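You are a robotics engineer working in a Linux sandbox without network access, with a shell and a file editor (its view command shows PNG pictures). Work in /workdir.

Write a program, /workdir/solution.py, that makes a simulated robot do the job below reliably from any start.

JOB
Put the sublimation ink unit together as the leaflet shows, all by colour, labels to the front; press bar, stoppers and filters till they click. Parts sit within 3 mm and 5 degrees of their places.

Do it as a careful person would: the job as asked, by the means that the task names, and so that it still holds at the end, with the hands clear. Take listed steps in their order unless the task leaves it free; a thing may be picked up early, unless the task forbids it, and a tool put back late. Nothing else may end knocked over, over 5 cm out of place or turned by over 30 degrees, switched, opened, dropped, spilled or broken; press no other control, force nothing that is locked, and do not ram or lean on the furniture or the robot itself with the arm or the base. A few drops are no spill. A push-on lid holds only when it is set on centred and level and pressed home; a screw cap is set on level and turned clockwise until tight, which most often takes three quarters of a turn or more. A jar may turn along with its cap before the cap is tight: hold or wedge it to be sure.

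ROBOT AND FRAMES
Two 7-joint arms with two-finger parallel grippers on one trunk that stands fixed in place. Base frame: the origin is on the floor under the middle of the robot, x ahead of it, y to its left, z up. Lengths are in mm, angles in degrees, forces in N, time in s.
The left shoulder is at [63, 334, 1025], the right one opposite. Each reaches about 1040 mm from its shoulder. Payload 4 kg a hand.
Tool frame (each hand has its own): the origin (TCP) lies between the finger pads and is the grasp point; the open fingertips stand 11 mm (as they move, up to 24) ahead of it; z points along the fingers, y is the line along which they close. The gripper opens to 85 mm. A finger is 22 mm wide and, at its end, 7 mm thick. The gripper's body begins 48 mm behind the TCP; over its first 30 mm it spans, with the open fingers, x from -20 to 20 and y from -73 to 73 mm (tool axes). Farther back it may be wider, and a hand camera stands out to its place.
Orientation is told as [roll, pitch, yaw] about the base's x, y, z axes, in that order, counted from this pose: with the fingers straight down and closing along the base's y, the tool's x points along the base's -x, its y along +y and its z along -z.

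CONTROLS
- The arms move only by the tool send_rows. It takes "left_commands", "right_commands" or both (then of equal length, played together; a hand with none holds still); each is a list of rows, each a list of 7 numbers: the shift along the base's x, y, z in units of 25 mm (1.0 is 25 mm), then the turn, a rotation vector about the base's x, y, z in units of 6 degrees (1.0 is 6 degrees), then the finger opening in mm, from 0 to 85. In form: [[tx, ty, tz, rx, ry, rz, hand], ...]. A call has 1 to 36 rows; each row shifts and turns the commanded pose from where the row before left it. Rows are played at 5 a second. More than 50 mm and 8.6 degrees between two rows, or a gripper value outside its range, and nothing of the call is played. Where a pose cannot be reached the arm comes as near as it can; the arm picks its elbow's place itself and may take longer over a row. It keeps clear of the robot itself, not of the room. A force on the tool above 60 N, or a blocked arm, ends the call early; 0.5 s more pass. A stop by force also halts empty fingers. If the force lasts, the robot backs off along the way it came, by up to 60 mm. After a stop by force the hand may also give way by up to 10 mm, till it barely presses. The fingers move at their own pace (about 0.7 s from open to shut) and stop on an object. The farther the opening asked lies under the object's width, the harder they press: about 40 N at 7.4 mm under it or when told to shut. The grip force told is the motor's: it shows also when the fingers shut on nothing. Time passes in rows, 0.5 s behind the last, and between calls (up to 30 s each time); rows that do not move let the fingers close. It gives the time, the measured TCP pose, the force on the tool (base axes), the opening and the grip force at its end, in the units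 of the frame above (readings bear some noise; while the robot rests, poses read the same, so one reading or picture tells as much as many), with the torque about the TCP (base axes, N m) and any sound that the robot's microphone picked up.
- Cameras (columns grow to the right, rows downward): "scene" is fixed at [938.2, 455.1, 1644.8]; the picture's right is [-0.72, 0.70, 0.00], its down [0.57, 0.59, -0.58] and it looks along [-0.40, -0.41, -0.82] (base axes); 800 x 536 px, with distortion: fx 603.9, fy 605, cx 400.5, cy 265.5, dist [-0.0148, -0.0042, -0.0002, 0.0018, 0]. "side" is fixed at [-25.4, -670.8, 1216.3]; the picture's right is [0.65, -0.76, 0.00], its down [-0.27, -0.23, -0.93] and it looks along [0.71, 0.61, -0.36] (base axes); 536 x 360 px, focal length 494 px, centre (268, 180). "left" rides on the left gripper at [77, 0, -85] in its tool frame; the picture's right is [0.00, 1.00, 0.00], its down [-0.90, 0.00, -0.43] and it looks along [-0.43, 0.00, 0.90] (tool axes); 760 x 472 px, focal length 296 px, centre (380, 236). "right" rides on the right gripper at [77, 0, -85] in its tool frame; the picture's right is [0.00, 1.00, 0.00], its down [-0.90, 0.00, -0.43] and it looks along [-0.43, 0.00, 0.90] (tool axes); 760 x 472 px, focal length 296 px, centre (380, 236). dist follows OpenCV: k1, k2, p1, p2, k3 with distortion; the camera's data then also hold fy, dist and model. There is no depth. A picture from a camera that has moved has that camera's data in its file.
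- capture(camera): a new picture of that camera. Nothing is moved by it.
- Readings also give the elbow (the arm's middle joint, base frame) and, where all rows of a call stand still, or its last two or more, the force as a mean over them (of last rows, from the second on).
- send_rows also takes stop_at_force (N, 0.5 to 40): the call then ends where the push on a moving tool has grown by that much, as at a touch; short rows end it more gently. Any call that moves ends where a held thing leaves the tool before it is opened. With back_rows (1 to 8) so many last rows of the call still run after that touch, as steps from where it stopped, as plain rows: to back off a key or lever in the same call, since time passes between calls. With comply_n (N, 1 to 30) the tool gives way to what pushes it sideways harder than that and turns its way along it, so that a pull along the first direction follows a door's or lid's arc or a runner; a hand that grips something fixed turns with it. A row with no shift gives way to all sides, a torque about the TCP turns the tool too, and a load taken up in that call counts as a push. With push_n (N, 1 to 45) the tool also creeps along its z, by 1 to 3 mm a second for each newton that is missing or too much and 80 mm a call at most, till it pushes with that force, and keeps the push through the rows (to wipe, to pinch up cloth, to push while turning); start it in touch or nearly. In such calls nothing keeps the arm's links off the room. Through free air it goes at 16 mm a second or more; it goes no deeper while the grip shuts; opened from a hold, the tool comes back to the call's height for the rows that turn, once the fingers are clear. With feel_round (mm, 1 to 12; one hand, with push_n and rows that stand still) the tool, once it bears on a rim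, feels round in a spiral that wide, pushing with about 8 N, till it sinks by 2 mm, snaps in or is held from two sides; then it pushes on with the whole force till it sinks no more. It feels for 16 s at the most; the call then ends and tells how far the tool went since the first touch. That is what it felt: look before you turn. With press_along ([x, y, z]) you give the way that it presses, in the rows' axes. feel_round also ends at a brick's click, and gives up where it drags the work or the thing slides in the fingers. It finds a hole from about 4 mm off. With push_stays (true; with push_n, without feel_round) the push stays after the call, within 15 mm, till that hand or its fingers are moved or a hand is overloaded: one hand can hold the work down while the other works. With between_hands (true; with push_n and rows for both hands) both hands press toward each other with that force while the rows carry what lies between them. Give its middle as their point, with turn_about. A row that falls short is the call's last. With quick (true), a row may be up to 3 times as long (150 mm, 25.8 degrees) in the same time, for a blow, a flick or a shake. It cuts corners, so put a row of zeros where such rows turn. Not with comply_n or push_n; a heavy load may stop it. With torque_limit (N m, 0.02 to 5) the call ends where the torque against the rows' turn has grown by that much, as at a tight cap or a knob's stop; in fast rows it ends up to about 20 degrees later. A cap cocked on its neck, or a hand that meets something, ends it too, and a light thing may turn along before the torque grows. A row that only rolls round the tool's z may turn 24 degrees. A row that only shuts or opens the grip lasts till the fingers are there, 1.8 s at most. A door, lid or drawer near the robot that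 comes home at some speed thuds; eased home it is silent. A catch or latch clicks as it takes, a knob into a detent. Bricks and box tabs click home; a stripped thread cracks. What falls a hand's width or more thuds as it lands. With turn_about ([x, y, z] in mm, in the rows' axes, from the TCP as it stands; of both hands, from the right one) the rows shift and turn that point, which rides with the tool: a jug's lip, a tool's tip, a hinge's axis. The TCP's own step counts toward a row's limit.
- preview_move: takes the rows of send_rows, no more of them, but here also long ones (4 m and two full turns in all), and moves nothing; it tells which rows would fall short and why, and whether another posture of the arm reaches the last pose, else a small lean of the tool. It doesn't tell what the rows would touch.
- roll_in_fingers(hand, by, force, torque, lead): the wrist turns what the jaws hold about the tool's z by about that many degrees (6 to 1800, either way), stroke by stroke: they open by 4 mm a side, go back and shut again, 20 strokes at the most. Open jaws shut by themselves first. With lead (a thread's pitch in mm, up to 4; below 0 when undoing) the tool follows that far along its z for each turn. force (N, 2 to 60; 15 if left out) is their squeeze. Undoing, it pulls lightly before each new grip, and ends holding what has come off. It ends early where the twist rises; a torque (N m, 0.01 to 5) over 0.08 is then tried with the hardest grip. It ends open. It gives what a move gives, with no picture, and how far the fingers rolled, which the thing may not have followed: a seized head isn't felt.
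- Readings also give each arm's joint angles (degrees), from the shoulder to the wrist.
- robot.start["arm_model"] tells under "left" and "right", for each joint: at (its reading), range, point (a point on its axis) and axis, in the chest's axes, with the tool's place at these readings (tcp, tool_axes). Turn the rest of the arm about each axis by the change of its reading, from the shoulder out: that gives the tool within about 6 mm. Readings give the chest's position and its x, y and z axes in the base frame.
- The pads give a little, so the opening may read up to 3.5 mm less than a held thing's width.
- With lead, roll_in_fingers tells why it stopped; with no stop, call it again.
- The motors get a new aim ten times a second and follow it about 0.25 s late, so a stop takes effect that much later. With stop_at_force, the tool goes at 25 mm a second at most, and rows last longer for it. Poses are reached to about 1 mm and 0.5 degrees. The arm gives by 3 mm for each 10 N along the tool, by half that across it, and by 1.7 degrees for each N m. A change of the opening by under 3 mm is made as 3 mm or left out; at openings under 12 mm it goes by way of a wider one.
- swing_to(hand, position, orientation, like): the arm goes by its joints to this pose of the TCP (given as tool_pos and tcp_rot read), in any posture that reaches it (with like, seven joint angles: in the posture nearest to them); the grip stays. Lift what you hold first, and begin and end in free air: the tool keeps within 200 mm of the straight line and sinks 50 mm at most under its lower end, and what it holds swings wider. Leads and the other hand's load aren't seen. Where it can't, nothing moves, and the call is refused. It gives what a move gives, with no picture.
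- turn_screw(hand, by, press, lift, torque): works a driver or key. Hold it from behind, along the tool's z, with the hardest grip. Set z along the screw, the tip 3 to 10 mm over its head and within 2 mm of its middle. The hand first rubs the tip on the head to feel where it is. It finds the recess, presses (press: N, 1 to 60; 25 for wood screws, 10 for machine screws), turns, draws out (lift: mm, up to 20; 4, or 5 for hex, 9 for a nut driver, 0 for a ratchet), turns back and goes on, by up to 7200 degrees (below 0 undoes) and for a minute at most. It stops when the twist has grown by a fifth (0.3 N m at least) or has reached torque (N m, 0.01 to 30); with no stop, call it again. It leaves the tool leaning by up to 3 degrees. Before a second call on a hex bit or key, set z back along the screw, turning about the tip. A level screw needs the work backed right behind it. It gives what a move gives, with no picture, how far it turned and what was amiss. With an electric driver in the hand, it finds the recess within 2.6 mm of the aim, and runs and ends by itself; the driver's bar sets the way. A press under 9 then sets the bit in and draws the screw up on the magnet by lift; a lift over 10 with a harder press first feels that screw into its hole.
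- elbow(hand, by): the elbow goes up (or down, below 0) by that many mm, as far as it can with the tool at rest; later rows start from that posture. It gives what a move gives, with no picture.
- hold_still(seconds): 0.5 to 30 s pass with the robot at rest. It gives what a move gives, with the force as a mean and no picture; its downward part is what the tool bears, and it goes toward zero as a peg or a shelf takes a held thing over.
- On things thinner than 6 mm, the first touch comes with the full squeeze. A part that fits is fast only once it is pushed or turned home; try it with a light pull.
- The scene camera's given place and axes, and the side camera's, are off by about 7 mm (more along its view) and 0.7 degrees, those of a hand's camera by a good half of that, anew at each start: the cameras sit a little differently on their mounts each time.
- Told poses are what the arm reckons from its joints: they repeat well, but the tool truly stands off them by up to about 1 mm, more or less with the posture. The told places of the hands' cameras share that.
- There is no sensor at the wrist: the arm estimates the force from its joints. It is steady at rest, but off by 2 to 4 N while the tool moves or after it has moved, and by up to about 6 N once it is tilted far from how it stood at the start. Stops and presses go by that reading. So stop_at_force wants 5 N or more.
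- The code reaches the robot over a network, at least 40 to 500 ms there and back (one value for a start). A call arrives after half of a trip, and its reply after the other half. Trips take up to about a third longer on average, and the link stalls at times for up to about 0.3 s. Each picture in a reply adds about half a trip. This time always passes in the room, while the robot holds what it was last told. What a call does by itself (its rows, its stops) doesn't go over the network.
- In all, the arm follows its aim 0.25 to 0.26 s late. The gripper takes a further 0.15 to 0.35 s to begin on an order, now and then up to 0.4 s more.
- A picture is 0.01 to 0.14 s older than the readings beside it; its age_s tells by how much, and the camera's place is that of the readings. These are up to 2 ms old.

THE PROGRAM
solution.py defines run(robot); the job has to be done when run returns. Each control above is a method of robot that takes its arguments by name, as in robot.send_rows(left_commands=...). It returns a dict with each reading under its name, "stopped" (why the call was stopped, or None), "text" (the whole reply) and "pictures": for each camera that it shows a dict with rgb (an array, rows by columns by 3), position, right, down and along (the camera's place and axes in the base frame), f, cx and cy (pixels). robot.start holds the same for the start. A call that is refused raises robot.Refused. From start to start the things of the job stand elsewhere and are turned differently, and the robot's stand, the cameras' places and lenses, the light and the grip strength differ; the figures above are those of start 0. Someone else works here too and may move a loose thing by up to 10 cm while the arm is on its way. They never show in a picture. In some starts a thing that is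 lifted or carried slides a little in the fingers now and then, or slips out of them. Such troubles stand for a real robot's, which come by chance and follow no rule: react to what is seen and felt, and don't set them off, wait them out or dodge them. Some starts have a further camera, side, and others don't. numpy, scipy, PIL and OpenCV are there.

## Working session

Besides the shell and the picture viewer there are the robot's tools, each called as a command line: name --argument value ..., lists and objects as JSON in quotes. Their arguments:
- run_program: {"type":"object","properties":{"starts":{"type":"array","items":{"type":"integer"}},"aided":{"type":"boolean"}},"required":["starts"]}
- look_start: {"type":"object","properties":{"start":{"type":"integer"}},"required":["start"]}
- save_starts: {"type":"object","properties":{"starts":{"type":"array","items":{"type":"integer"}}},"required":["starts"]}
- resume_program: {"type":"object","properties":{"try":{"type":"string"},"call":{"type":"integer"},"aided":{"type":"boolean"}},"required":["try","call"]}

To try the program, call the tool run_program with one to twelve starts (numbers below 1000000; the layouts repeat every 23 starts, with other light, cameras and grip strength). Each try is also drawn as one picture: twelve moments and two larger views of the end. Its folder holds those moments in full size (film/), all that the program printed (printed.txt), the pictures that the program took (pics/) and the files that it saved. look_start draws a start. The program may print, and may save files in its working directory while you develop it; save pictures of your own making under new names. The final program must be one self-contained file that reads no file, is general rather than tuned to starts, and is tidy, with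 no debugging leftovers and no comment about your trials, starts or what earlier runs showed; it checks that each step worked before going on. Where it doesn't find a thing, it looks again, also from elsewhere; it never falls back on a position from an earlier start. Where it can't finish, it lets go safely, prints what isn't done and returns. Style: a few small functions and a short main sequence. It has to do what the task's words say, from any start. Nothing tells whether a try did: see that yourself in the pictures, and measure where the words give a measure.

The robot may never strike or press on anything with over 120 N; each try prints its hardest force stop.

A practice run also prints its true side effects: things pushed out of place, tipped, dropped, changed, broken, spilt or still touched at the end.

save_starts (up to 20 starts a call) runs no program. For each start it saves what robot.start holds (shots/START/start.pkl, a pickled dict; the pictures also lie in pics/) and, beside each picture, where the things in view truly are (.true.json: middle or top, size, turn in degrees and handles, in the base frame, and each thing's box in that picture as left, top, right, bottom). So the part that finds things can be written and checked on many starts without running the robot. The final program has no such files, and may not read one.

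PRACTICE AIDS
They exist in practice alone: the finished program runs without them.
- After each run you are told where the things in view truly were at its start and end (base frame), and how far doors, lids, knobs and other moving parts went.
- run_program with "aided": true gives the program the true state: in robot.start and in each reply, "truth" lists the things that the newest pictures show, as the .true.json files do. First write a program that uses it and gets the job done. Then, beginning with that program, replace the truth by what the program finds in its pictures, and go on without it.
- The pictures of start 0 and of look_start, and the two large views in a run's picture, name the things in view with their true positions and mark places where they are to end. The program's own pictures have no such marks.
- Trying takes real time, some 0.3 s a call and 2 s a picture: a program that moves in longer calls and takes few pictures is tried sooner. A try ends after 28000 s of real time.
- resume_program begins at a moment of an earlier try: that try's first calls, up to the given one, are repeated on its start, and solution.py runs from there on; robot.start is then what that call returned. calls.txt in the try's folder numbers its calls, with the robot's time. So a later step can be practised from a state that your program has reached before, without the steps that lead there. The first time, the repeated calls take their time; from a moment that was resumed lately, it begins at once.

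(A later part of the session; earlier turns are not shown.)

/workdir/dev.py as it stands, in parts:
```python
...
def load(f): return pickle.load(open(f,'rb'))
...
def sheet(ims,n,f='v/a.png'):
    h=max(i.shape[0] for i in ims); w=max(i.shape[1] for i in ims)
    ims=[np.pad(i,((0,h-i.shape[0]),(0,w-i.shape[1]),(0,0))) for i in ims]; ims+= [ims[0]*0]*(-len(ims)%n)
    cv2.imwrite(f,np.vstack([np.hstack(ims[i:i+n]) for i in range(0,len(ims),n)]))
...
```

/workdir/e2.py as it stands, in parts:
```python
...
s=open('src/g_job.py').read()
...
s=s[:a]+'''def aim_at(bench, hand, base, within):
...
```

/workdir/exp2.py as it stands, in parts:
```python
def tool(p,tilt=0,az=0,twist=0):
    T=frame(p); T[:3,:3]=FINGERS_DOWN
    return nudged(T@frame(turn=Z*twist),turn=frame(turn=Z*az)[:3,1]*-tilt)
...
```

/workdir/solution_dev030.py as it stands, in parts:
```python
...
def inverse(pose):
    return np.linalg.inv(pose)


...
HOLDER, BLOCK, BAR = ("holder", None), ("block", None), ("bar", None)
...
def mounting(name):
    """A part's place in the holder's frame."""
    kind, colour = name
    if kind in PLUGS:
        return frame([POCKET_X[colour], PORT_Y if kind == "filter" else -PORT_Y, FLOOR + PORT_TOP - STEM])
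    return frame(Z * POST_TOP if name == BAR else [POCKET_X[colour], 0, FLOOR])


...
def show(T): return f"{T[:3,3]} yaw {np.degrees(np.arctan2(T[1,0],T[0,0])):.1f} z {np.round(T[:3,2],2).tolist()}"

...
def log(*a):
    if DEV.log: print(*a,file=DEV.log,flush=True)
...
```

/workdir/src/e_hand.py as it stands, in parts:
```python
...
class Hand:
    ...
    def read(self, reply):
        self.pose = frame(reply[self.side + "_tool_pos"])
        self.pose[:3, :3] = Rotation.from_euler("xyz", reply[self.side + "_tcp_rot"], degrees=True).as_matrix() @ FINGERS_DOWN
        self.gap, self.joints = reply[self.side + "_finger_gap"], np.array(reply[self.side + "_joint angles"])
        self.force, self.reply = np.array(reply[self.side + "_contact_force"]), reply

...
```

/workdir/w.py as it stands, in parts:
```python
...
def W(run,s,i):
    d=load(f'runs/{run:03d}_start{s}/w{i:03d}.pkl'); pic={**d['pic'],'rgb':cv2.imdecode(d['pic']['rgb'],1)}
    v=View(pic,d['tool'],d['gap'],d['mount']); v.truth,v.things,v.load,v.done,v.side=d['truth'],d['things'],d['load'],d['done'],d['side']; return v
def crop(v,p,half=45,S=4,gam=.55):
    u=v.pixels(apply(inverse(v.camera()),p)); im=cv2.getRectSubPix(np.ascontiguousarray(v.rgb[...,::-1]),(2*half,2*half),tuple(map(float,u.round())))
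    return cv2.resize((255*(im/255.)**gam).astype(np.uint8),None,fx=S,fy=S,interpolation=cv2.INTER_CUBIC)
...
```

```bash
cd /workdir && grep -n "" runs/034_start164/moves.txt | sed -n '76,104p' | cut -c1-330; ls runs/034_start164 | head -20
```

```text
76:w16 r t 204.5 p [ 308.1 -322.8 1220.7] aim-p [-0.2 -0.7  0.1] F [ 0.4 -1.4  1.9] gap 46.5 ff 0.0 q [3, -26, 0, 98, 2, 82, -3] 
77:w16 r t 207.8 p [ 517.7 -180.8 1157.1] aim-p [ 0.2 -0.8  0.5] F [-1.3 -1.   1.9] gap 46.5 ff 0.0 q [27, 13, 0, 74, 14, 80, -49] 
78:w16 r t 211.2 p [574.6  80.3 939.3] aim-p [-0.  -0.7  0.3] F [-1.1 -0.5  1.8] gap 46.5 ff 0.1 q [51, 52, 2, 50, 26, 78, -94] 
79:w16 r t 212.4 p [575.9  79.2 898.8] aim-p [-0.2 -0.6  1. ] F [-0.6 -1.3  1.8] gap 46.5 ff 0.0 q [51, 54, 2, 54, 26, 73, -96] 
80:w17 r t 213.9 p [576.1  80.1 879.8] aim-p [ 0.  -0.9 -0.2] F [-0.2 -0.4  2.6] gap 46.5 ff 0.0 q [51, 55, 1, 55, 28, 71, -98] 
81:w17 r t 215.9 p [575.9  79.8 849.2] aim-p [ 0.2 -0.6  0.4] F [-1.7 -2.   3.2] gap 46.5 ff 0.1 q [51, 57, 1, 57, 28, 68, -100] 
82:w17 r t 218.0 p [576.   79.7 849.1] aim-p [ 0.1 -0.5  0.5] F [-1.6 -2.2  3. ] gap 34.0 ff 44.7 q [51, 57, 1, 57, 28, 68, -100] 
83:w17 r t 219.4 p [576.   80.  899.3] aim-p [ 0.1 -0.8  0.3] F [-1.1 -0.9  0.5] gap 34.0 ff 43.3 q [51, 54, 1, 53, 27, 74, -97] 
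84:w17 r t 221.1 p [576.2  79.6 999.4] aim-p [-0.1 -0.4  0.2] F [-0.5 -0.7  0.6] gap 34.0 ff 44.7 q [51, 51, 2, 42, 26, 87, -90] 
85:w17 r t 225.2 p [ 774.6   -4.8 1003.8] aim-p [-0.3 -0.6  0.4] F [0.2 0.1 0.6] gap 34.0 ff 44.6 q [29, 55, 0, 32, 14, 69, -31] 
86:w17 r t 226.5 p [774.9  -6.  954.4] aim-p [ 0.3 -0.8 -0. ] F [-1.  -2.7  1.1] gap 34.0 ff 44.0 q [29, 55, 0, 41, 14, 60, -33] 
87:w18 r t 228.8 p [775.3  -6.  897. ] aim-p [ 0.1 -0.5  0.1] F [ 0.1 -0.5  0.8] gap 34.0 ff 44.5 q [29, 58, 1, 45, 14, 54, -34] 
88:w19 r t 230.6 p [775.   -5.9 891.4] aim-p [-0.1 -0.5  0.4] F [-0.2 -1.7  2.3] gap 34.0 ff 44.6 q [29, 59, 0, 44, 13, 55, -33] 
89:w19 r t 232.1 p [775.4  -5.9 887.8] aim-p [0. 0. 0.] F [-0.7 -1.9  2.6] gap 34.0 ff 44.7 q [29, 59, 0, 44, 13, 55, -33] {'stopped': "stopped in row 2 (right hand): the force on the tool changed by as much as was asked; the commanded pose now lies on the row's line, as far along as the tool got", 'stopped in row 2 (right hand)
90:w19 r t 233.7 p [774.9  -6.2 887.8] aim-p [0. 0. 0.] F [-0.2 -1.3  2. ] gap 34.0 ff 44.2 q [29, 59, 0, 45, 13, 54, -33] {'stopped': "stopped in row 2 (right hand): the force on the tool changed by as much as was asked; the commanded pose now lies on the row's line, as far along as the tool got", 'stopped in row 2 (right hand)
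91:w19 r t 239.9 p [774.6  -2.9 859.2] aim-p [0. 0. 0.] F [-0.3 -1.2  2.5] gap 34.0 ff 44.5 q [32, 61, 4, 47, 16, 51, -37] {'stopped': 'stopped in row 2 (right hand): it sank and bears again, or is held from two sides; the commanded pose is now the measured one', 'the right tool went since the first touch': [-0.7, 3.6, -28.8], '
92:w19 r t 240.9 p [774.6  -2.9 859.2] aim-p [0. 0. 0.] F [-0.2 -1.1  1.8] gap 34.0 ff 44.4 q [32, 61, 4, 47, 16, 51, -37] 
93:w19 r t 241.8 p [774.6  -2.9 859.2] aim-p [0. 0. 0.] F [-0.4 -1.2  1.8] gap 34.0 ff 44.0 q [32, 61, 4, 47, 16, 51, -37] 
94:w19 r t 243.6 p [773.9  -0.3 858.3] aim-p [ 0.7 -2.6  0.9] F [0.8 2.  1.8] gap 38.8 ff 0.0 q [32, 61, 4, 47, 16, 51, -36] 
95:w19 r t 245.0 p [774.8  -3.3 905.7] aim-p [-0.2  0.4  3.5] F [-1.2 -0.8 -6.7] gap 38.8 ff 0.1 q [32, 59, 3, 42, 15, 58, -34] 
96:w20 r t 247.2 p [772.9  -3.7 908.5] aim-p [ 1.7  0.8 20.7] F [-0.2 -1.2 -7.5] gap 84.0 ff 0.1 q [31, 59, 3, 40, 15, 60, -33] 
97:w20 r t 248.2 p [774.2  -5.7 906.3] aim-p [-1.3  2.   2.2] F [-0.6 -3.6 -3.7] gap 84.8 ff 0.0 q [31, 59, 3, 41, 14, 59, -33] 
98:w20 r t 249.4 p [773.8  -4.6 906.9] aim-p [-0.9  0.9  1.6] F [-0.3 -4.3 -3.3] gap 84.8 ff 0.1 q [31, 59, 3, 41, 15, 60, -33] 
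99:w20 r t 250.3 p [771.7  -3.  915.3] aim-p [ 1.2 -0.7 13.2] F [-1.3 -0.7 -6.3] gap 84.0 ff 0.2 q [31, 60, 2, 38, 14, 63, -32] 
100:w20 r t 251.3 p [773.   -4.5 913.7] aim-p [-1.3  1.5  1.6] F [-1.4 -2.2 -3.2] gap 84.8 ff 0.1 q [31, 60, 2, 38, 14, 62, -32] 
101:w20 r t 252.5 p [772.6  -4.  914.1] aim-p [-0.9  1.   1.2] F [-1.6 -2.5 -2.7] gap 84.8 ff 0.1 q [31, 60, 2, 38, 14, 62, -32] 
102:w20 r t 253.5 p [770.9  -2.7 922.7] aim-p [ 0.8 -0.3 12.6] F [-0.5  0.8 -5.3] gap 84.0 ff 0.0 q [31, 60, 2, 35, 14, 66, -31] 
103:w20 r t 254.5 p [772.4  -4.3 920.7] aim-p [-1.5  1.6  2. ] F [-0.6 -3.  -4.5] gap 84.8 ff 0.1 q [31, 60, 2, 35, 14, 65, -31] 
104:w20 r t 255.6 p [772.1  -3.9 921.1] aim-p [-1.2  1.2  1.6] F [-0.7 -2.9 -4.2] gap 84.8 ff 0.0 q [31, 60, 2, 35, 14, 65, -31] 
calls.txt
film
film.png
log.txt
moves.txt
pics
printed.txt
solution.py
w000.pkl
w001.pkl
w002.pkl
w003.pkl
w004.pkl
w005.pkl
w006.pkl
w007.pkl
w008.pkl
w009.pkl
w010.pkl
w011.pkl
```

```bash
cd /workdir && cat w.py dev.py | head -80; cat src/b_fit.py
```

```text
from dev import *
import dev
def W(run,s,i):
    d=load(f'runs/{run:03d}_start{s}/w{i:03d}.pkl'); pic={**d['pic'],'rgb':cv2.imdecode(d['pic']['rgb'],1)}
    v=View(pic,d['tool'],d['gap'],d['mount']); v.truth,v.things,v.load,v.done,v.side=d['truth'],d['things'],d['load'],d['done'],d['side']; return v
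def crop(v,p,half=45,S=4,gam=.55):
    u=v.pixels(apply(inverse(v.camera()),p)); im=cv2.getRectSubPix(np.ascontiguousarray(v.rgb[...,::-1]),(2*half,2*half),tuple(map(float,u.round())))
    return cv2.resize((255*(im/255.)**gam).astype(np.uint8),None,fx=S,fy=S,interpolation=cv2.INTER_CUBIC)
def bench_at(run,s,i):
    r=fake(s%23); b=Bench([Hand(r,side) for side in('left','right')]); v=W(run,s,i); b.things=dict(v.things); b.done=list(v.done)
    vs=[W(run,s,k) for k in range(8)]; mounts={}
    for k in range(8,16): u=W(run,s,k); mounts[u.side]=u.mount
    for u in vs: u.mount=mounts[u.side]
    t=b.things; b.things=dict(W(run,s,17).things); b.chart(vs); b.things=t
    return b
import pickle,glob,sys,time
exec(''.join(open(f).read() for f in sorted(glob.glob('/workdir/src/[a-y]_*.py'))))
np.set_printoptions(suppress=True,linewidth=170,precision=2)
def load(f): return pickle.load(open(f,'rb'))
def oldview(f,m):
    d=load(f); T=np.eye(4); T[:3,:3]=d['R']; T[:3,3]=d['p']; v=View(d['pic'],T,d['gap'],m); v.truth=d['truth']; return v
def draw(view,items,S=3,crop=True,gam=.7,size=None,step=1.5):
    im=cv2.resize((255*(view.rgb[...,::-1]/255.)**gam).astype(np.uint8),None,fx=S,fy=S,interpolation=cv2.INTER_CUBIC); A=[]
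    for shape,pose in items:
        P=inverse(view.camera())@pose; pts,_=outline(shape,inverse(P)[:3,3],step); uv=(view.pixels(apply(P,pts))+.5)*S-.5; A.append(uv)
        for u in uv:
            if abs(u).max()<1e4: cv2.circle(im,(int(u[0]*16),int(u[1]*16)),10,(0,255,0),-1,cv2.LINE_AA,4)
    if size:
        c=(A[0].min(0)+A[0].max(0))/2; return cv2.getRectSubPix(im,size,(float(round(c[0])),float(round(c[1]))))
    return im
def sheet(ims,n,f='v/a.png'):
    h=max(i.shape[0] for i in ims); w=max(i.shape[1] for i in ims)
    ims=[np.pad(i,((0,h-i.shape[0]),(0,w-i.shape[1]),(0,0))) for i in ims]; ims+= [ims[0]*0]*(-len(ims)%n)
    cv2.imwrite(f,np.vstack([np.hstack(ims[i:i+n]) for i in range(0,len(ims),n)]))
def yawof(T): return np.degrees(np.arctan2(T[1,0],T[0,0]))
def lying(c,yaw,L):
    d=np.array([np.cos(np.radians(yaw)),np.sin(np.radians(yaw)),0]); return frame(np.array(c)+d*L/2,Z*yaw)@frame(turn=-90*Y)
exec(open('/workdir/harness.py').read())
import json,types
def start_truth(s):
    T={}
    for f in glob.glob(f'/workdir/shots/{s}/pics/*.true.json'):
        for t in json.load(open(f))['things']:
            n,p=true_pose(t); T[n]=p
    return T
def fake(s): return types.SimpleNamespace(start=load(f'/workdir/shots/{s}/start.pkl'))
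def survey(s,true_mount=True):
    import os
    D=load(sorted(glob.glob(f'/workdir/runs/*_start{s}/survey.pkl'))[0]); V=[]; T={}
    for d in D:
        v=View(d['pic'],d['tool'],d['gap'],np.zeros(6)); v.side=d['side']; V.append(v); T.update(truths(d))
    f=f'/workdir/v/mount{s}.pkl'
    if not os.path.exists(f):
        M={}
        for side in('left','right'):
            sights=[(v,SHAPES[n[0]],lambda c,v=v,n=n: inverse(v.camera(c))@T[n],[(gripper(v.gap),inverse(v.camera())@v.tool)]) for v in V if v.side==side for n in T if n[0] in('holder','block','tank')]
            M[side]=fit(sights,[4,4,4,.5,.5,.5],(10,8,5,3,2,2),4),0
        pickle.dump(M,open(f,'wb'))
    M=load(f)
    for v in V:
        v.true_mount,v.share=M[v.side]
        if true_mount: v.mount=v.true_mount
    return V,T
# ---------------------------------------------------------------- measuring in pictures

GLARE = .3  # pixels by which bright areas may seem to spread into dark ones
HUES = {"cyan": (-158, 22, .16), "magenta": (-34, 24, .16), "yellow": (52, 15, .18), "orange": (12, 22, .13),
        "wood": (35, 30, .07)}  # hue, its spread, and the tint that is too pale to count


class View:
    """One picture of a hand camera."""

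    def __init__(self, picture, tool, gap, mount):
        self.rgb = picture["rgb"]
        self.smooth = cv2.GaussianBlur(self.rgb.astype(np.float32), (0, 0), .6)
        self.paints = {}
        self.focal = picture["f"]
        self.centre = np.array([picture["cx"], picture["cy"]]) - .5
        self.told = np.eye(4)
        self.told[:3] = np.array([picture[key] for key in ("right", "down", "along", "position")]).T
        self.tool, self.gap, self.mount = tool, gap, mount

    def camera(self, mount=None):
        mount = self.mount if mount is None else mount
        return self.told @ frame(mount[:3], mount[3:])

    def blockers(self, others):
        """The gripper and these (shape, pose), in the camera's frame."""
        back = inverse(self.camera())
        return [(shape, back @ pose) for shape, pose in [(gripper(self.gap), self.tool), *others]]

    def pixels(self, points):
        """Pixels of points given in the camera's frame."""
        return points[..., :2] / np.maximum(points[..., 2:], 1) * self.focal + self.centre

    def edges(self):
        edges = grain(self.smooth, .5)
        return np.dstack([edges.real, edges.imag])

    def paint(self, name):
        """How well each pixel passes for a paint, from 0 to 255."""
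        if name not in self.paints:
            red, green, blue = cv2.split(self.smooth)
            bright = np.maximum(np.maximum(red, green), blue)
            tint = (red - (green + blue) / 2 + .866j * (green - blue)) / (bright + 20)
            grey, light = np.clip(1.7 - abs(tint) * 5, 0, 1), np.clip(bright / 70 - .7, 0, 1)
            if name in HUES:
                hue, spread, pale = HUES[name]
                off = (np.angle(tint, deg=True) - hue + 180) % 360 - 180
                likeness = np.clip(abs(tint) / pale - 1, 0, 1) * np.exp(-(off / spread) ** 2)
            elif name == "white":
                likeness = grey * light
            elif name == "black":
                likeness = np.clip(2.2 - abs(tint) * 6, 0, 1) * np.clip((215 - bright) / 150, 0, 1)
            else:
                busy = cv2.GaussianBlur(np.hypot(*cv2.split(cv2.GaussianBlur(self.edges, (0, 0), 1.2))), (0, 0), 1.5)
                busy = np.clip(busy * 3.3 - .45, 0, 1)
                likeness = grey * busy * np.clip((260 - bright) / 110, 0, 1) if name == "glossy" else .2 + .8 * grey * (1 - busy) * (1 - light / 2)
            self.paints[name] = np.uint8(likeness * 255)
        return self.paints[name]

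    def flattened(self, image, grid, height):
        """An image of this view laid on a level grid at a height."""
        (x, y), cell = grid[0, 0], grid[1, 0, 0] - grid[0, 0, 0]
        plane = inverse(self.camera())[:3] @ [[0, cell, x], [cell, 0, y], [0, 0, height], [0, 0, 1]]
        plane[:2] = plane[:2] * self.focal + np.outer(self.centre, plane[2])
        return cv2.warpPerspective(image, plane, grid.shape[1::-1], flags=cv2.WARP_INVERSE_MAP | cv2.INTER_LINEAR)

    def shows(self, pixels, border):
        return ((pixels > border) & (pixels < np.array(self.rgb.shape[1::-1]) - 1 - border)).all(-1)


def sample(image, pixels):
    return cv2.remap(image, pixels.astype(np.float32), None, cv2.INTER_LINEAR, borderMode=cv2.BORDER_REPLICATE)


def edges_near(view, pixels, normals, reach):
    """For each outline point: the way along its normal to the nearest clear edge, that edge's
    contrast, and whether it rises or falls in brightness."""
    steps = np.arange(-reach - 1, reach + 1.1, .5)
    line = pixels[:, None] + steps[:, None] * normals[:, None]
    along = normals[:, None, ::-1] * [1, -1]
    profile = sum(sample(view.smooth, line + along * side) for side in (-1, 0, 1)) / 3
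    change = profile[:, 2:] - profile[:, :-2]
    slope = np.linalg.norm(change, axis=2) / np.sqrt(3)
    before, here, after = slope[:, :-2], slope[:, 1:-1], slope[:, 2:]
    peak = (here >= before) & (here > after)
    contrast = peak * here * 8 / np.sqrt(profile[:, 2:-2].mean(2) + 8)
    best = np.arange(len(pixels)), (np.sqrt(contrast) * np.exp(-(steps[2:-2] / reach) ** 2)).argmax(1)
    bend = np.minimum(before[best] - 2 * here[best] + after[best], -1e-6)
    offset = steps[2:-2][best[1]] + .25 * (before[best] - after[best]) / bend * peak[best]
    return offset, contrast[best], np.tanh(change[:, 1:-1][best].mean(1) / 15)


def in_sight(view, shape, pose, blockers, step):
    """The outline points of a shape that a view shows, their pixels, and the outline's normals there.
    The pose, and those of the (shape, pose) that may hide it, are in the camera's frame."""
    points, tangents = outline(shape, inverse(pose)[:3, 3], step)
    seen = apply(pose, points)
    pixels = view.pixels(seen)
    along = view.pixels(apply(pose, points + tangents * .1)) - pixels
    length = np.linalg.norm(along, axis=1)
    keep = view.shows(pixels, 4) & (length * seen[:, 2] > .025 * view.focal)
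    for other, at in blockers:
        back = inverse(at)
        keep[keep] = ~hidden(other, apply(back, seen[keep] * .99), back[:3, 3], .5)
    return points[keep], pixels[keep], (along[keep] / length[keep, None])[:, ::-1] * [1, -1]


def fit(sights, sigma, reaches=(6, 4, 3, 2, 2), step=2.5):
    """Unknowns (prior spread sigma, zero if fixed) that lay outlines on the pictures' edges.
    A sight is (view, shape, place, blockers), where place(unknowns) is the shape's pose in the camera's frame."""
    sigma = np.array(sigma, float)
    free = np.diag(sigma)[sigma > 0]
    state = np.zeros(len(free))
    for reach in reaches:
        rows = []
        for view, shape, place, blockers in sights:
            points, pixels, normals = in_sight(view, shape, place(state @ free), blockers, step)
            if len(points):
                moved = [view.pixels(apply(place(state @ free + .01 * way), points)) - pixels for way in free]
                rows.append(np.c_[(*edges_near(view, pixels, normals, reach), 100 * (moved * normals).sum(2).T)])
        if not rows:
            break
        rows = np.vstack(rows)
        offset, strength, slopes = rows[:, 0], rows[:, 1], np.c_[rows[:, 3:], rows[:, 2] * GLARE]
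        trust, change = strength ** 2 / (strength ** 2 + 36), np.zeros(len(free) + 1)
        for _ in range(5):
            weighted = slopes.T * trust / (1 + ((offset - slopes @ change) / (.25 * reach)) ** 2)
            change = np.linalg.solve(weighted @ slopes + np.eye(len(change)), weighted @ offset - [*state, 0])
        state += change[:-1]
    return state @ free


def measure(shape, pose, views, sigma, others=(), about=None, **options):
    """The pose refined in these views, by shifts and turns along the axes of the frame about.
    Others are the (shape, pose) that may stand in the way."""
    about = frame(middle(shape, pose)) if about is None else about
    inner = inverse(about) @ pose

    def sight(view):
        outer = inverse(view.camera()) @ about
        return view, shape, lambda change: outer @ frame(change[:3], change[3:]) @ inner, view.blockers(others)

    change = fit([sight(view) for view in views], sigma, **options)
    return about @ frame(change[:3], change[3:]) @ inner


def agreement(view, shape, poses, others, blur):
    """For each of these poses, all near the first: how well the view's edges suit the shape's outline, up to 1."""
    poses = inverse(view.camera()) @ poses
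    points, _, normals = in_sight(view, shape, poses[0], view.blockers(others), 1 + np.ptp(shape[:, 1:4] + shape[:, 4:]) / 60)
    if not len(points):
        return np.zeros(len(poses))
    edges = sample(cv2.GaussianBlur(view.edges, (0, 0), blur), view.pixels(placed(poses, points)))
    return (edges @ [1, 1j] @ (normals @ [1, -1j]) ** 2).real / (len(points) + 5)


def locate(shape, pose, view, sigma, others, about=None):
    """Like measure, in one view, for a thing that may be a few sigma off. Also gives the agreement."""
    about = frame(middle(shape, pose)) if about is None else about
    draws = RANDOM.normal(0, np.linspace(0, 2, 3000)[:, None], (3000, 6)) * np.sign(sigma)
    moves = np.tile(np.eye(4), (len(draws), 1, 1))
    moves[:, :3, 3], moves[:, :3, :3] = (draws * sigma)[:, :3], Rotation.from_rotvec((draws * sigma)[:, 3:], degrees=True).as_matrix()
    poses = about @ moves @ inverse(about) @ pose
    best = poses[(agreement(view, shape, poses, others, 1.5) * np.exp(-(draws ** 2).sum(1) / 40)).argmax()]
    pose = measure(shape, best, [view], sigma, others, about, reaches=(4, 3, 2, 2), step=1.5)
    return pose, agreement(view, shape, pose[None], others, .5)[0]


def finger_marks(gap):
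    """The rubber of the finger pads and the light strip beside it, in the tool frame."""
    tip, half = fingertip(gap), gap / 2
    return np.array([part for side in (-1, 1) for part in (
        box(-11, 11, side * half, side * (half + 1.3), tip - 37.5, tip),
        box(10.95, 11, side * (half + 1.45), side * (half + 6.6), tip - 37.5, tip - 2.9))])


def grain(image, faint):
    """Clear edges as unit complex numbers at twice the angle of their normals; nil where it is plain."""
    shades = np.log(image + 12)
    across, down = cv2.Sobel(shades, -1, 1, 0), cv2.Sobel(shades, -1, 0, 1)
    xx, xy, yy = (cv2.transform(product, np.ones((1, 3))) for product in (across * across, across * down, down * down))
    return (xx - yy + 2j * xy) / (xx + yy + faint ** 2)


def camera_mount(views):
    """How the camera sits on its hand, from the fingers in its pictures."""
    shifts, score = np.mgrid[-8:8.1, -8:8.1, -14:14.1].reshape(3, -1).T, 0
    for view in views:
        pose = inverse(view.told) @ view.tool
        points, tangents = outline(finger_marks(view.gap), inverse(pose)[:3, 3], 2.5)
        along = (view.pixels(apply(pose, points + tangents)) - view.pixels(apply(pose, points))) @ [1, 1j]
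        edges = sample(cv2.GaussianBlur(view.edges, (0, 0), .8), view.pixels(apply(pose, points) - shifts[:, None]))
        score -= (edges @ [1, 1j] @ (along.conj() / along)).real
    guess = np.r_[shifts[score.argmax()], 0, 0, 0]
    sights = [(view, finger_marks(view.gap),
               lambda change, view=view: inverse(view.camera(guess + change)) @ view.tool, []) for view in views]
    return guess + fit(sights, [2, 2, 2, .1, .1, .1], (2, 2, 2), step=1)
```

```bash
cd /workdir && export OMP_NUM_THREADS=1 OPENBLAS_NUM_THREADS=1 && cat > k60.py <<'E'
from w import *
ims=[cv2.resize((255*(W(34,164,i).rgb[...,::-1]/255.)**.7).astype(np.uint8),None,fx=1,fy=1) for i in (18,19)]
sheet(ims,2)
v=W(34,164,18); print(show(v.tool), show(v.things[HOLDER])); print(show(v.load[1]))
E
python k60.py; ls runs/034_start164/film
```

```text
[775.3  -6.  897. ] yaw 0.9 z [0.44, 0.01, -0.9] [785.2  56.8 760. ] yaw 91.0 z [0.0, 0.0, 1.0]
[-29.8  -0.2  85.9] yaw -89.9 z [0.44, 0.0, -0.9]
00_0s.png
01_23s.png
02_57s.png
03_109s.png
04_138s.png
05_192s.png
06_254s.png
07_313s.png
08_403s.png
09_504s.png
10_681s.png
11_833s.png
```

View /workdir/v/a.png

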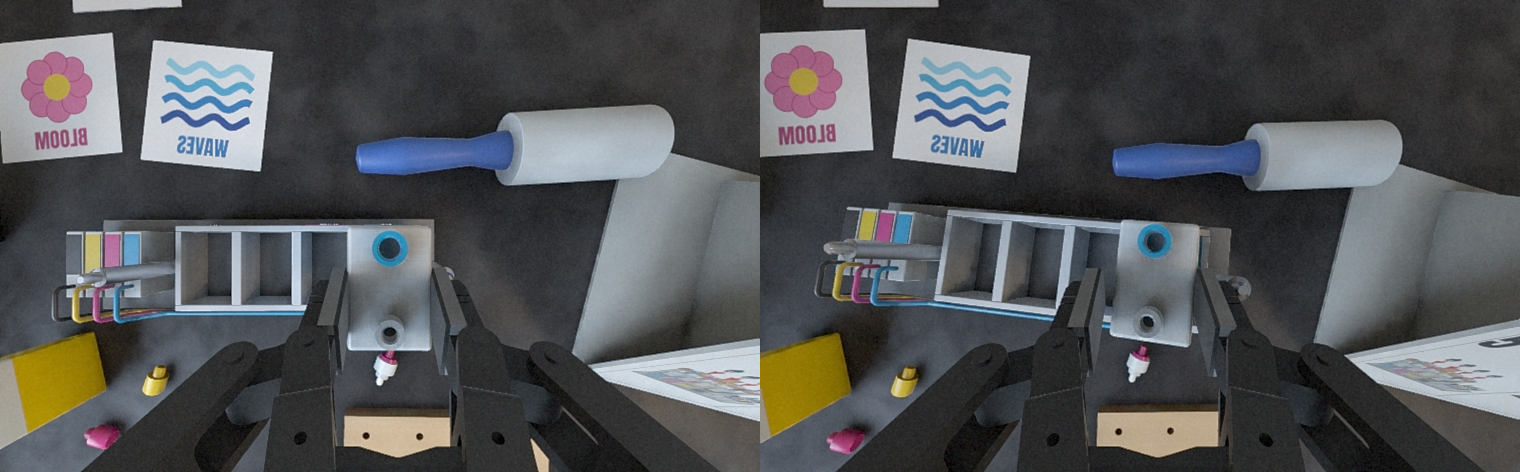

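```bash
cd /workdir && cat > k61.py <<'E'
import glob,re,collections
import numpy as np
rows=[]
for f in sorted(glob.glob('runs/0[23]*_start*/log.txt')):
    run=int(f[5:8])
    if run<26: continue
    L=open(f).read().split('\n'); cur=None
    for l in L:
        m=re.match(r'(\w+ )?(tank|bar|stopper|filter) plan (\w+) cost ([\d.]+) (\d+) (\d+) lean (\d+) tilt (\d+)>(\d+) (final|\[)',l)
        if m:
            cur=dict(f=f[5:-8],kind=m[2],col=m[1],side=m[3],w=int(m[5]),lean=int(m[7]),t0=int(m[8]),t1=int(m[9]),final=m[10]=='final',sunk=[],felt=[],trouble=[],hold=None,base=None); rows.append(cur); continue
        if cur is None: continue
        m=re.search(r'sunk to ([-\d.]+)',l)
        if m: cur['sunk'].append(float(m[1]))
        m=re.search(r'felt to ([-\d.]+)',l)
        if m: cur['felt'].append(float(m[1]))
        m=re.search(r'(hold|sighting (holder|block)).*?err \[(.*?)\]',l)
        if m and not cur['sunk']: cur['hold' if m[1]=='hold' else 'base']=np.array(m[3].split(),float)
        if l.startswith('TROUBLE'): cur['trouble'].append(l[8:]); cur=None
import pickle; pickle.dump(rows,open('v/rows.pkl','wb'))
for kind in('tank','bar'):
    R=[r for r in rows if r['kind']==kind and r['final'] and r['sunk']]
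    print(kind,len(R),collections.Counter((r['w'],r['t1']) for r in R).most_common())
    for r in R:
        if r['sunk'][0]>4.5 or r['felt']: print('  ',r['f'],r['col'],r['w'],r['lean'],r['sunk'],r['felt'],r['trouble'],np.round(r['hold']-r['base'],1))
print('slips')
for kind in('tank','bar','stopper','filter'):
    R=[r for r in rows if r['kind']==kind]
    c=collections.Counter(r['w'] for r in R); s=collections.Counter(r['w'] for r in R if any('slipped' in t for t in r['trouble']))
    print(kind,{w:(s[w],c[w]) for w in c})
E
python k61.py
```

```text
tank 112 [((50, 0), 65), ((50, 20), 23), ((50, 50), 6), ((34, 27), 5), ((50, 27), 5), ((34, 20), 4), ((50, 35), 4)]
   029_start130 black  50 35 [31.1, 31.1] [-1.2] [] [1.5 2.8 0.1]
   029_start132 magenta  50 35 [24.3, 24.3] [-6.8] [] [ 0.6 -0.8 -1. ]
   032_start170 black  50 20 [31.2, 31.1] [-8.7] [] [ 2.   1.2 -0.6]
   034_start164 cyan  34 27 [13.0, 13.0] [-22.6] ['cyan tank the arm fell short'] [0.7 0.2 0.4]
bar 27 [((22, 65), 17), ((22, 90), 4), ((22, 0), 2), ((6, 0), 2), ((22, 80), 1), ((6, 35), 1)]
slips
tank {34: (1, 17), 50: (8, 126)}
bar {22: (0, 24), 6: (0, 3)}
stopper {14: (3, 133), 20: (1, 6)}
filter {17: (3, 156), 30: (0, 7)}
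```

```bash
cd /workdir && export OMP_NUM_THREADS=1 OPENBLAS_NUM_THREADS=1 && grep -E "^w(6[5-9]|7[0-2]) " runs/034_start137/moves.txt | cut -c1-125 | head -32; cat > k60.py <<'E'
from w import *
ims=[]
for i in (66,67,68,69,70,71,127,128):
    v=W(34,137,i); n=v.load[0]; p=v.tool@v.load[1]
    seat=v.truth[HOLDER]@mounting(n); t=v.truth[n]
    print(i,'tool',v.tool[:3,3],v.tool[:3,2],'true tip - true seat',(t-seat)[:3,3],'axis',t[:3,2],'true hold',(inverse(v.tool)@t)[:3,3],'est hold',v.load[1][:3,3])
    ims.append(crop(v,p[:3,3],45,4))
sheet(ims,4)
E
python k60.py
```

```text
w65 r t 656.7 p [504.5 -19.6 933.8] aim-p [-0.1  0.3  0.1] F [-1.1 -0.1 -0.7] gap 85.1 ff 0.1 q [43, 28, 0, 96, 20, 43, -55] 
w65 r t 659.1 p [ 468.1 -215.8 1115.5] aim-p [0.1 0.3 0.4] F [-0.7  1.  -1.9] gap 85.1 ff 0.1 q [24, 1, 2, 97, 10, 63, -28] 
w65 r t 661.3 p [ 306.4 -325.  1220.7] aim-p [ 0.1  0.3 -0.4] F [-1.6 -0.1 -0.1] gap 85.1 ff 0.1 q [2, -26, 0, 98, 0, 82, -2]
w65 r t 662.2 p [ 306.8 -326.1 1220.7] aim-p [-0.1 -0.3 -0.2] F [-2.   0.3  0. ] gap 85.1 ff 0.0 q [2, -26, 0, 98, 0, 83, -1]
w65 l t 663.5 p [ 306.6  324.6 1221.9] aim-p [ 0.   0.1 -0.2] F [ 1.7  0.  -1.3] gap 26.1 ff 0.1 q [2, -26, 0, 98, 1, 83, -2]
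w65 l t 667.4 p [ 480.6  106.  1142.3] aim-p [-0.3  0.5 -0.6] F [ 0.8 -1.1 -0.2] gap 26.1 ff 0.1 q [11, 19, -1, 71, -25, 88, 
w65 l t 671.2 p [ 523.1 -113.7  933.9] aim-p [-0.4  0.7  0.4] F [0.5 0.6 0. ] gap 26.1 ff 0.0 q [20, 64, -4, 45, -48, 92, 115
w65 l t 672.9 p [ 523.5 -111.9  834.8] aim-p [-0.3 -0.4 -0.5] F [0.8 1.  0.6] gap 26.1 ff 0.2 q [20, 71, -3, 48, -49, 86, 123
w66 l t 674.3 p [ 525.1 -108.   814.8] aim-p [-0.5 -0.3  0.1] F [ 0.4  0.2 -0.4] gap 26.1 ff 0.2 q [20, 73, -3, 47, -48, 86, 
w66 l t 676.2 p [ 524.8 -108.   784.2] aim-p [-0.2 -0.3  0.7] F [-0.1  1.4  1. ] gap 26.1 ff 0.1 q [20, 76, -3, 47, -48, 84, 
w66 l t 677.7 p [ 524.8 -108.   784.6] aim-p [-0.2 -0.3  0.3] F [-0.3  0.9  0.4] gap 13.5 ff 31.8 q [20, 75, -3, 48, -48, 84,
w66 l t 679.2 p [ 524.6 -108.1  835. ] aim-p [ 0.  -0.2 -0.1] F [ 0.3  0.6 -0.1] gap 13.5 ff 31.3 q [20, 70, -2, 49, -49, 86,
w66 l t 680.9 p [ 524.7 -107.4  935. ] aim-p [-0.1 -0.9 -0.1] F [-0.1 -0.2 -0.5] gap 13.5 ff 31.5 q [20, 63, -4, 46, -48, 92,
w66 l t 684.2 p [689.6  82.5 947.1] aim-p [-0.2  0.  -0.3] F [ 0.  -0.2 -0.2] gap 13.5 ff 31.9 q [17, 41, -1, 68, -9, 52, 115
w66 l t 687.4 p [657.4 131.1 945.5] aim-p [0.1 0.7 0.2] F [-0.1  1.1 -0.4] gap 13.5 ff 31.9 q [24, 30, -1, 96, 36, 25, 125] 
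w66 l t 688.5 p [658.2 132.7 915.8] aim-p [-0.2 -0.1  0.1] F [ 1.4 -0.2  1. ] gap 13.5 ff 31.5 q [26, 33, 2, 99, 39, 20, 122]
w67 l t 690.7 p [657.1 133.1 889.3] aim-p [-0.3 -0.5 -0.1] F [ 0.   0.6 -0.3] gap 13.9 ff 33.0 q [35, 36, 14, 103, 45, 10, 11
w68 l t 692.9 p [658.5 133.2 883.9] aim-p [-0.2 -0.4  0.2] F [-0.4 -1.6  1.7] gap 14.5 ff 33.7 q [35, 36, 14, 104, 46, 9, 112
w68 l t 694.2 p [658.8 132.5 882.8] aim-p [0. 0. 0.] F [0.7 0.1 0.4] gap 14.5 ff 34.2 q [36, 36, 16, 104, 46, 8, 110] {'stopp
w68 l t 695.5 p [658.9 132.6 882.9] aim-p [0. 0. 0.] F [ 0.1 -0.2  0.6] gap 14.5 ff 33.9 q [35, 36, 14, 104, 46, 9, 111] {'st
w68 l t 712.8 p [657.7 132.  881.6] aim-p [1.2 0.6 1.3] F [4.8 0.4 8.2] gap 14.5 ff 34.0 q [38, 37, 18, 104, 49, 8, 107] {'th
w68 l t 713.8 p [657.6 132.1 881.8] aim-p [ 0.1 -0.1 -0.2] F [ 2.  -1.   2.6] gap 14.5 ff 34.3 q [38, 37, 17, 104, 49, 8, 107
w68 l t 715.1 p [657.2 132.1 942.6] aim-p [ 0.5 -0.1 -1. ] F [ 1.2 -0.6 -0.3] gap 14.5 ff 33.6 q [28, 30, 4, 100, 45, 19, 116
w68 l t 716.2 p [657.7 131.7 946.9] aim-p [ 0.   0.4 -0.4] F [-0.4 -1.   0.2] gap 14.5 ff 33.9 q [26, 30, 1, 100, 43, 21, 119
w68 l t 717.5 p [658.3 133.  916.2] aim-p [-0.  -0.2  0.5] F [-0.7 -1.   0. ] gap 14.5 ff 33.8 q [29, 32, 6, 102, 47, 16, 114
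w69 l t 719.7 p [655.7 131.5 886.9] aim-p [-0.   0.3 -0.1] F [-0.1  0.   1.1] gap 14.5 ff 33.9 q [45, 37, 27, 107, 53, 2, 100
w70 l t 721.8 p [657.2 131.4 882. ] aim-p [-0.4  0.3 -0.3] F [ 0.9 -0.7  0.3] gap 14.5 ff 34.1 q [52, 41, 38, 109, 51, -4, 97
w70 l t 723.2 p [657.1 131.6 879.8] aim-p [0. 0. 0.] F [-0.5 -0.4  1.7] gap 14.5 ff 33.8 q [54, 42, 40, 109, 50, -5, 97] {'st
w70 l t 724.5 p [657.1 131.4 879.8] aim-p [0. 0. 0.] F [-0.8 -0.5  1.4] gap 14.5 ff 34.0 q [54, 42, 40, 109, 51, -5, 97] {'st
w70 l t 741.7 p [657.1 132.6 879.8] aim-p [ 0.  -1.2  0. ] F [ 1.9 -1.8  7.7] gap 14.5 ff 33.8 q [55, 42, 42, 110, 53, -8, 95
w70 l t 742.6 p [656.9 132.3 879.8] aim-p [0.2 0.3 0. ] F [ 1.1 -1.1  0.7] gap 14.5 ff 34.2 q [54, 42, 42, 110, 53, -8, 95] 
w70 l t 743.9 p [657.4 133.1 939.8] aim-p [-0.3 -0.5  0. ] F [ 0.4 -0.9  0.1] gap 14.5 ff 34.5 q [42, 31, 22, 106, 58, 8, 99]
66 tool [658.2 132.7 915.8] [ 0.6 -0.  -0.8] true tip - true seat [ 3.  1. 39.] axis [0. 0. 1.] true hold [ 0.3  1.4 34.9] est hold [ 1.8  0.  30.4]
67 tool [657.1 133.1 889.3] [ 0.6 -0.  -0.8] true tip - true seat [ 2.5  1.  14. ] axis [ 0.1 -0.   1. ] true hold [ 0.6  1.  34. ] est hold [ 4.   0.3 30.8]
68 tool [658.3 133.  916.2] [ 0.6 -0.  -0.8] true tip - true seat [ 2.1  1.1 42. ] axis [ 0.1 -0.   1. ] true hold [ 1.2  1.4 32.2] est hold [ 3.8 -0.1 30.7]
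69 tool [655.7 131.5 886.9] [ 0.7 -0.  -0.8] true tip - true seat [ 0.7 -1.  13. ] axis [ 0. -0.  1.] true hold [ 2.   0.7 32.6] est hold [ 3.5  1.  28.8]
70 tool [657.4 130.9 914.6] [ 0.7  0.  -0.7] true tip - true seat [ 2.1  0.1 42. ] axis [ 0.1 -0.   1. ] true hold [ 2.4  2.  31.4] est hold [ 4.8  0.6 28.8]
71 tool [655.8 130.2 884.8] [ 0.7  0.  -0.7] true tip - true seat [ 1.7 -1.  13. ] axis [ 0. -0.  1.] true hold [ 3.   1.7 31.5] est hold [ 5.8  1.1 27.5]
127 tool [652.    6.4 913.2] [ 0.8  0.  -0.6] true tip - true seat [ 1.   1.3 40. ] axis [-0. -0.  1.] true hold [ 3.7  1.9 34.6] est hold [ 4.2  0.  31.3]
128 tool [652.4   5.5 886.7] [ 0.8  0.  -0.6] true tip - true seat [ 2.  -0.7 15. ] axis [-0. -0.  1.] true hold [ 3.4  0.8 34. ] est hold [ 6.3  0.3 31.3]
```

View /workdir/v/a.png

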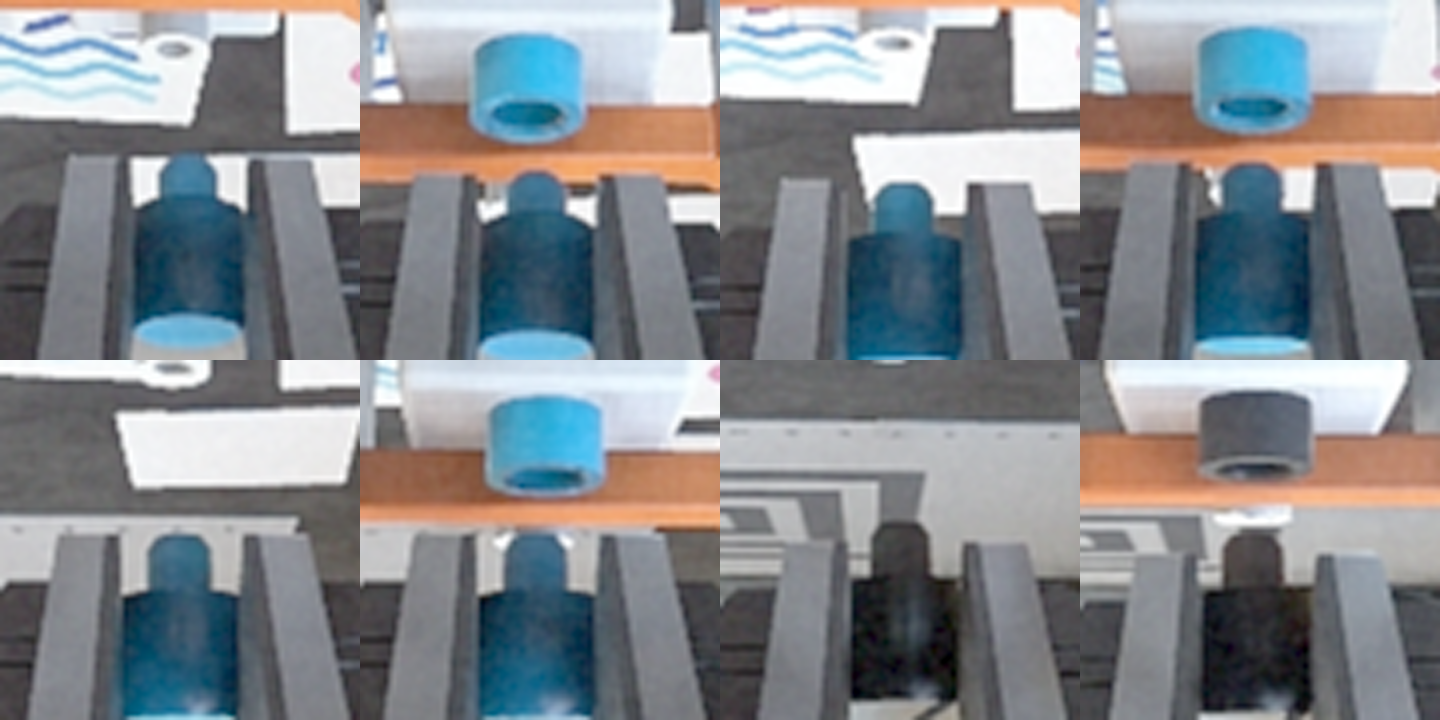

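```bash
cd /workdir && cat > k62.py <<'E'
import pickle,collections,numpy as np
rows=pickle.load(open('v/rows.pkl','rb'))
R=[r for r in rows if r['kind'] in('stopper','filter') and r['sunk']]
G=collections.defaultdict(list)
for r in R:
    lying=abs(r['t0']-r['lean'])>8 
    G[(r['kind'],'lying' if lying else 'upright','final' if r['final'] else 'block',r['lean'])].append(r)
for k in sorted(G):
    g=G[k]; miss=[r for r in g if min(r['sunk'][:2])>4.5]
    e=np.array([r['hold']-r['base'] for r in g if r['hold'] is not None and r['base'] is not None])
    print(k,len(g),'miss',len(miss),'trouble',sum(bool(r['trouble']) for r in g),'err rms %.1f'%np.sqrt((e[:,:2]**2).sum(1).mean()),[ (r['f'][:3]+r['f'][9:],r['felt']) for r in miss])
E
python k62.py
```

```text
('filter', 'lying', 'block', 27) 15 miss 0 trouble 0 err rms 1.2 []
('filter', 'lying', 'block', 35) 4 miss 0 trouble 0 err rms 0.8 []
('filter', 'lying', 'block', 50) 1 miss 0 trouble 0 err rms 0.9 []
('filter', 'lying', 'block', 65) 11 miss 0 trouble 0 err rms 1.1 []
('filter', 'lying', 'final', 27) 6 miss 0 trouble 0 err rms 1.4 []
('filter', 'lying', 'final', 35) 3 miss 0 trouble 0 err rms 1.6 []
('filter', 'lying', 'final', 50) 1 miss 1 trouble 1 err rms 0.6 [('029132', [-0.4])]
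('filter', 'lying', 'final', 65) 20 miss 3 trouble 1 err rms 1.7 [('030139', [-1.9]), ('030139', [0.7]), ('034140', [-2.8])]
('filter', 'lying', 'final', 80) 4 miss 0 trouble 0 err rms 1.2 []
('filter', 'lying', 'final', 90) 3 miss 1 trouble 2 err rms 3.9 [('029132', [5.3])]
('filter', 'upright', 'final', 0) 20 miss 0 trouble 0 err rms 0.9 []
('filter', 'upright', 'final', 20) 33 miss 0 trouble 0 err rms 1.6 []
('filter', 'upright', 'final', 27) 2 miss 0 trouble 0 err rms 0.9 []
('stopper', 'lying', 'block', 35) 1 miss 1 trouble 0 err rms 4.3 [('030141', [3.2])]
('stopper', 'lying', 'final', 27) 1 miss 0 trouble 0 err rms 0.7 []
('stopper', 'lying', 'final', 35) 4 miss 3 trouble 1 err rms 2.3 [('029134', [2.9]), ('034137', [2.2, 3.5, 3.1]), ('034140', [-1.9])]
('stopper', 'lying', 'final', 50) 2 miss 2 trouble 1 err rms 2.8 [('026119', [2.2]), ('034137', [])]
('stopper', 'lying', 'final', 65) 1 miss 0 trouble 0 err rms 2.3 []
('stopper', 'lying', 'final', 80) 8 miss 0 trouble 0 err rms 1.5 []
('stopper', 'lying', 'final', 90) 73 miss 21 trouble 2 err rms 1.7 [('026119', [0.3]), ('026122', [1.6]), ('026124', [0.6]), ('026126', [-0.1]), ('029121', [2.4]), ('029121', [2.9]), ('029132', [-0.6]), ('029134', [1.8]), ('029134', [2.0]), ('030139', [1.5]), ('030139', [2.1]), ('030139', [0.6]), ('030154', [2.3]), ('030154', [3.8, 3.4]), ('030156', [2.6]), ('030156', [0.1]), ('030156', [1.7]), ('030156', [2.7]), ('032166', [-2.9]), ('034138', [-1.8]), ('034140', [-2.5])]
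('stopper', 'upright', 'final', 0) 15 miss 0 trouble 1 err rms 1.3 []
('stopper', 'upright', 'final', 35) 1 miss 1 trouble 0 err rms 1.9 [('026119', [2.5])]
```

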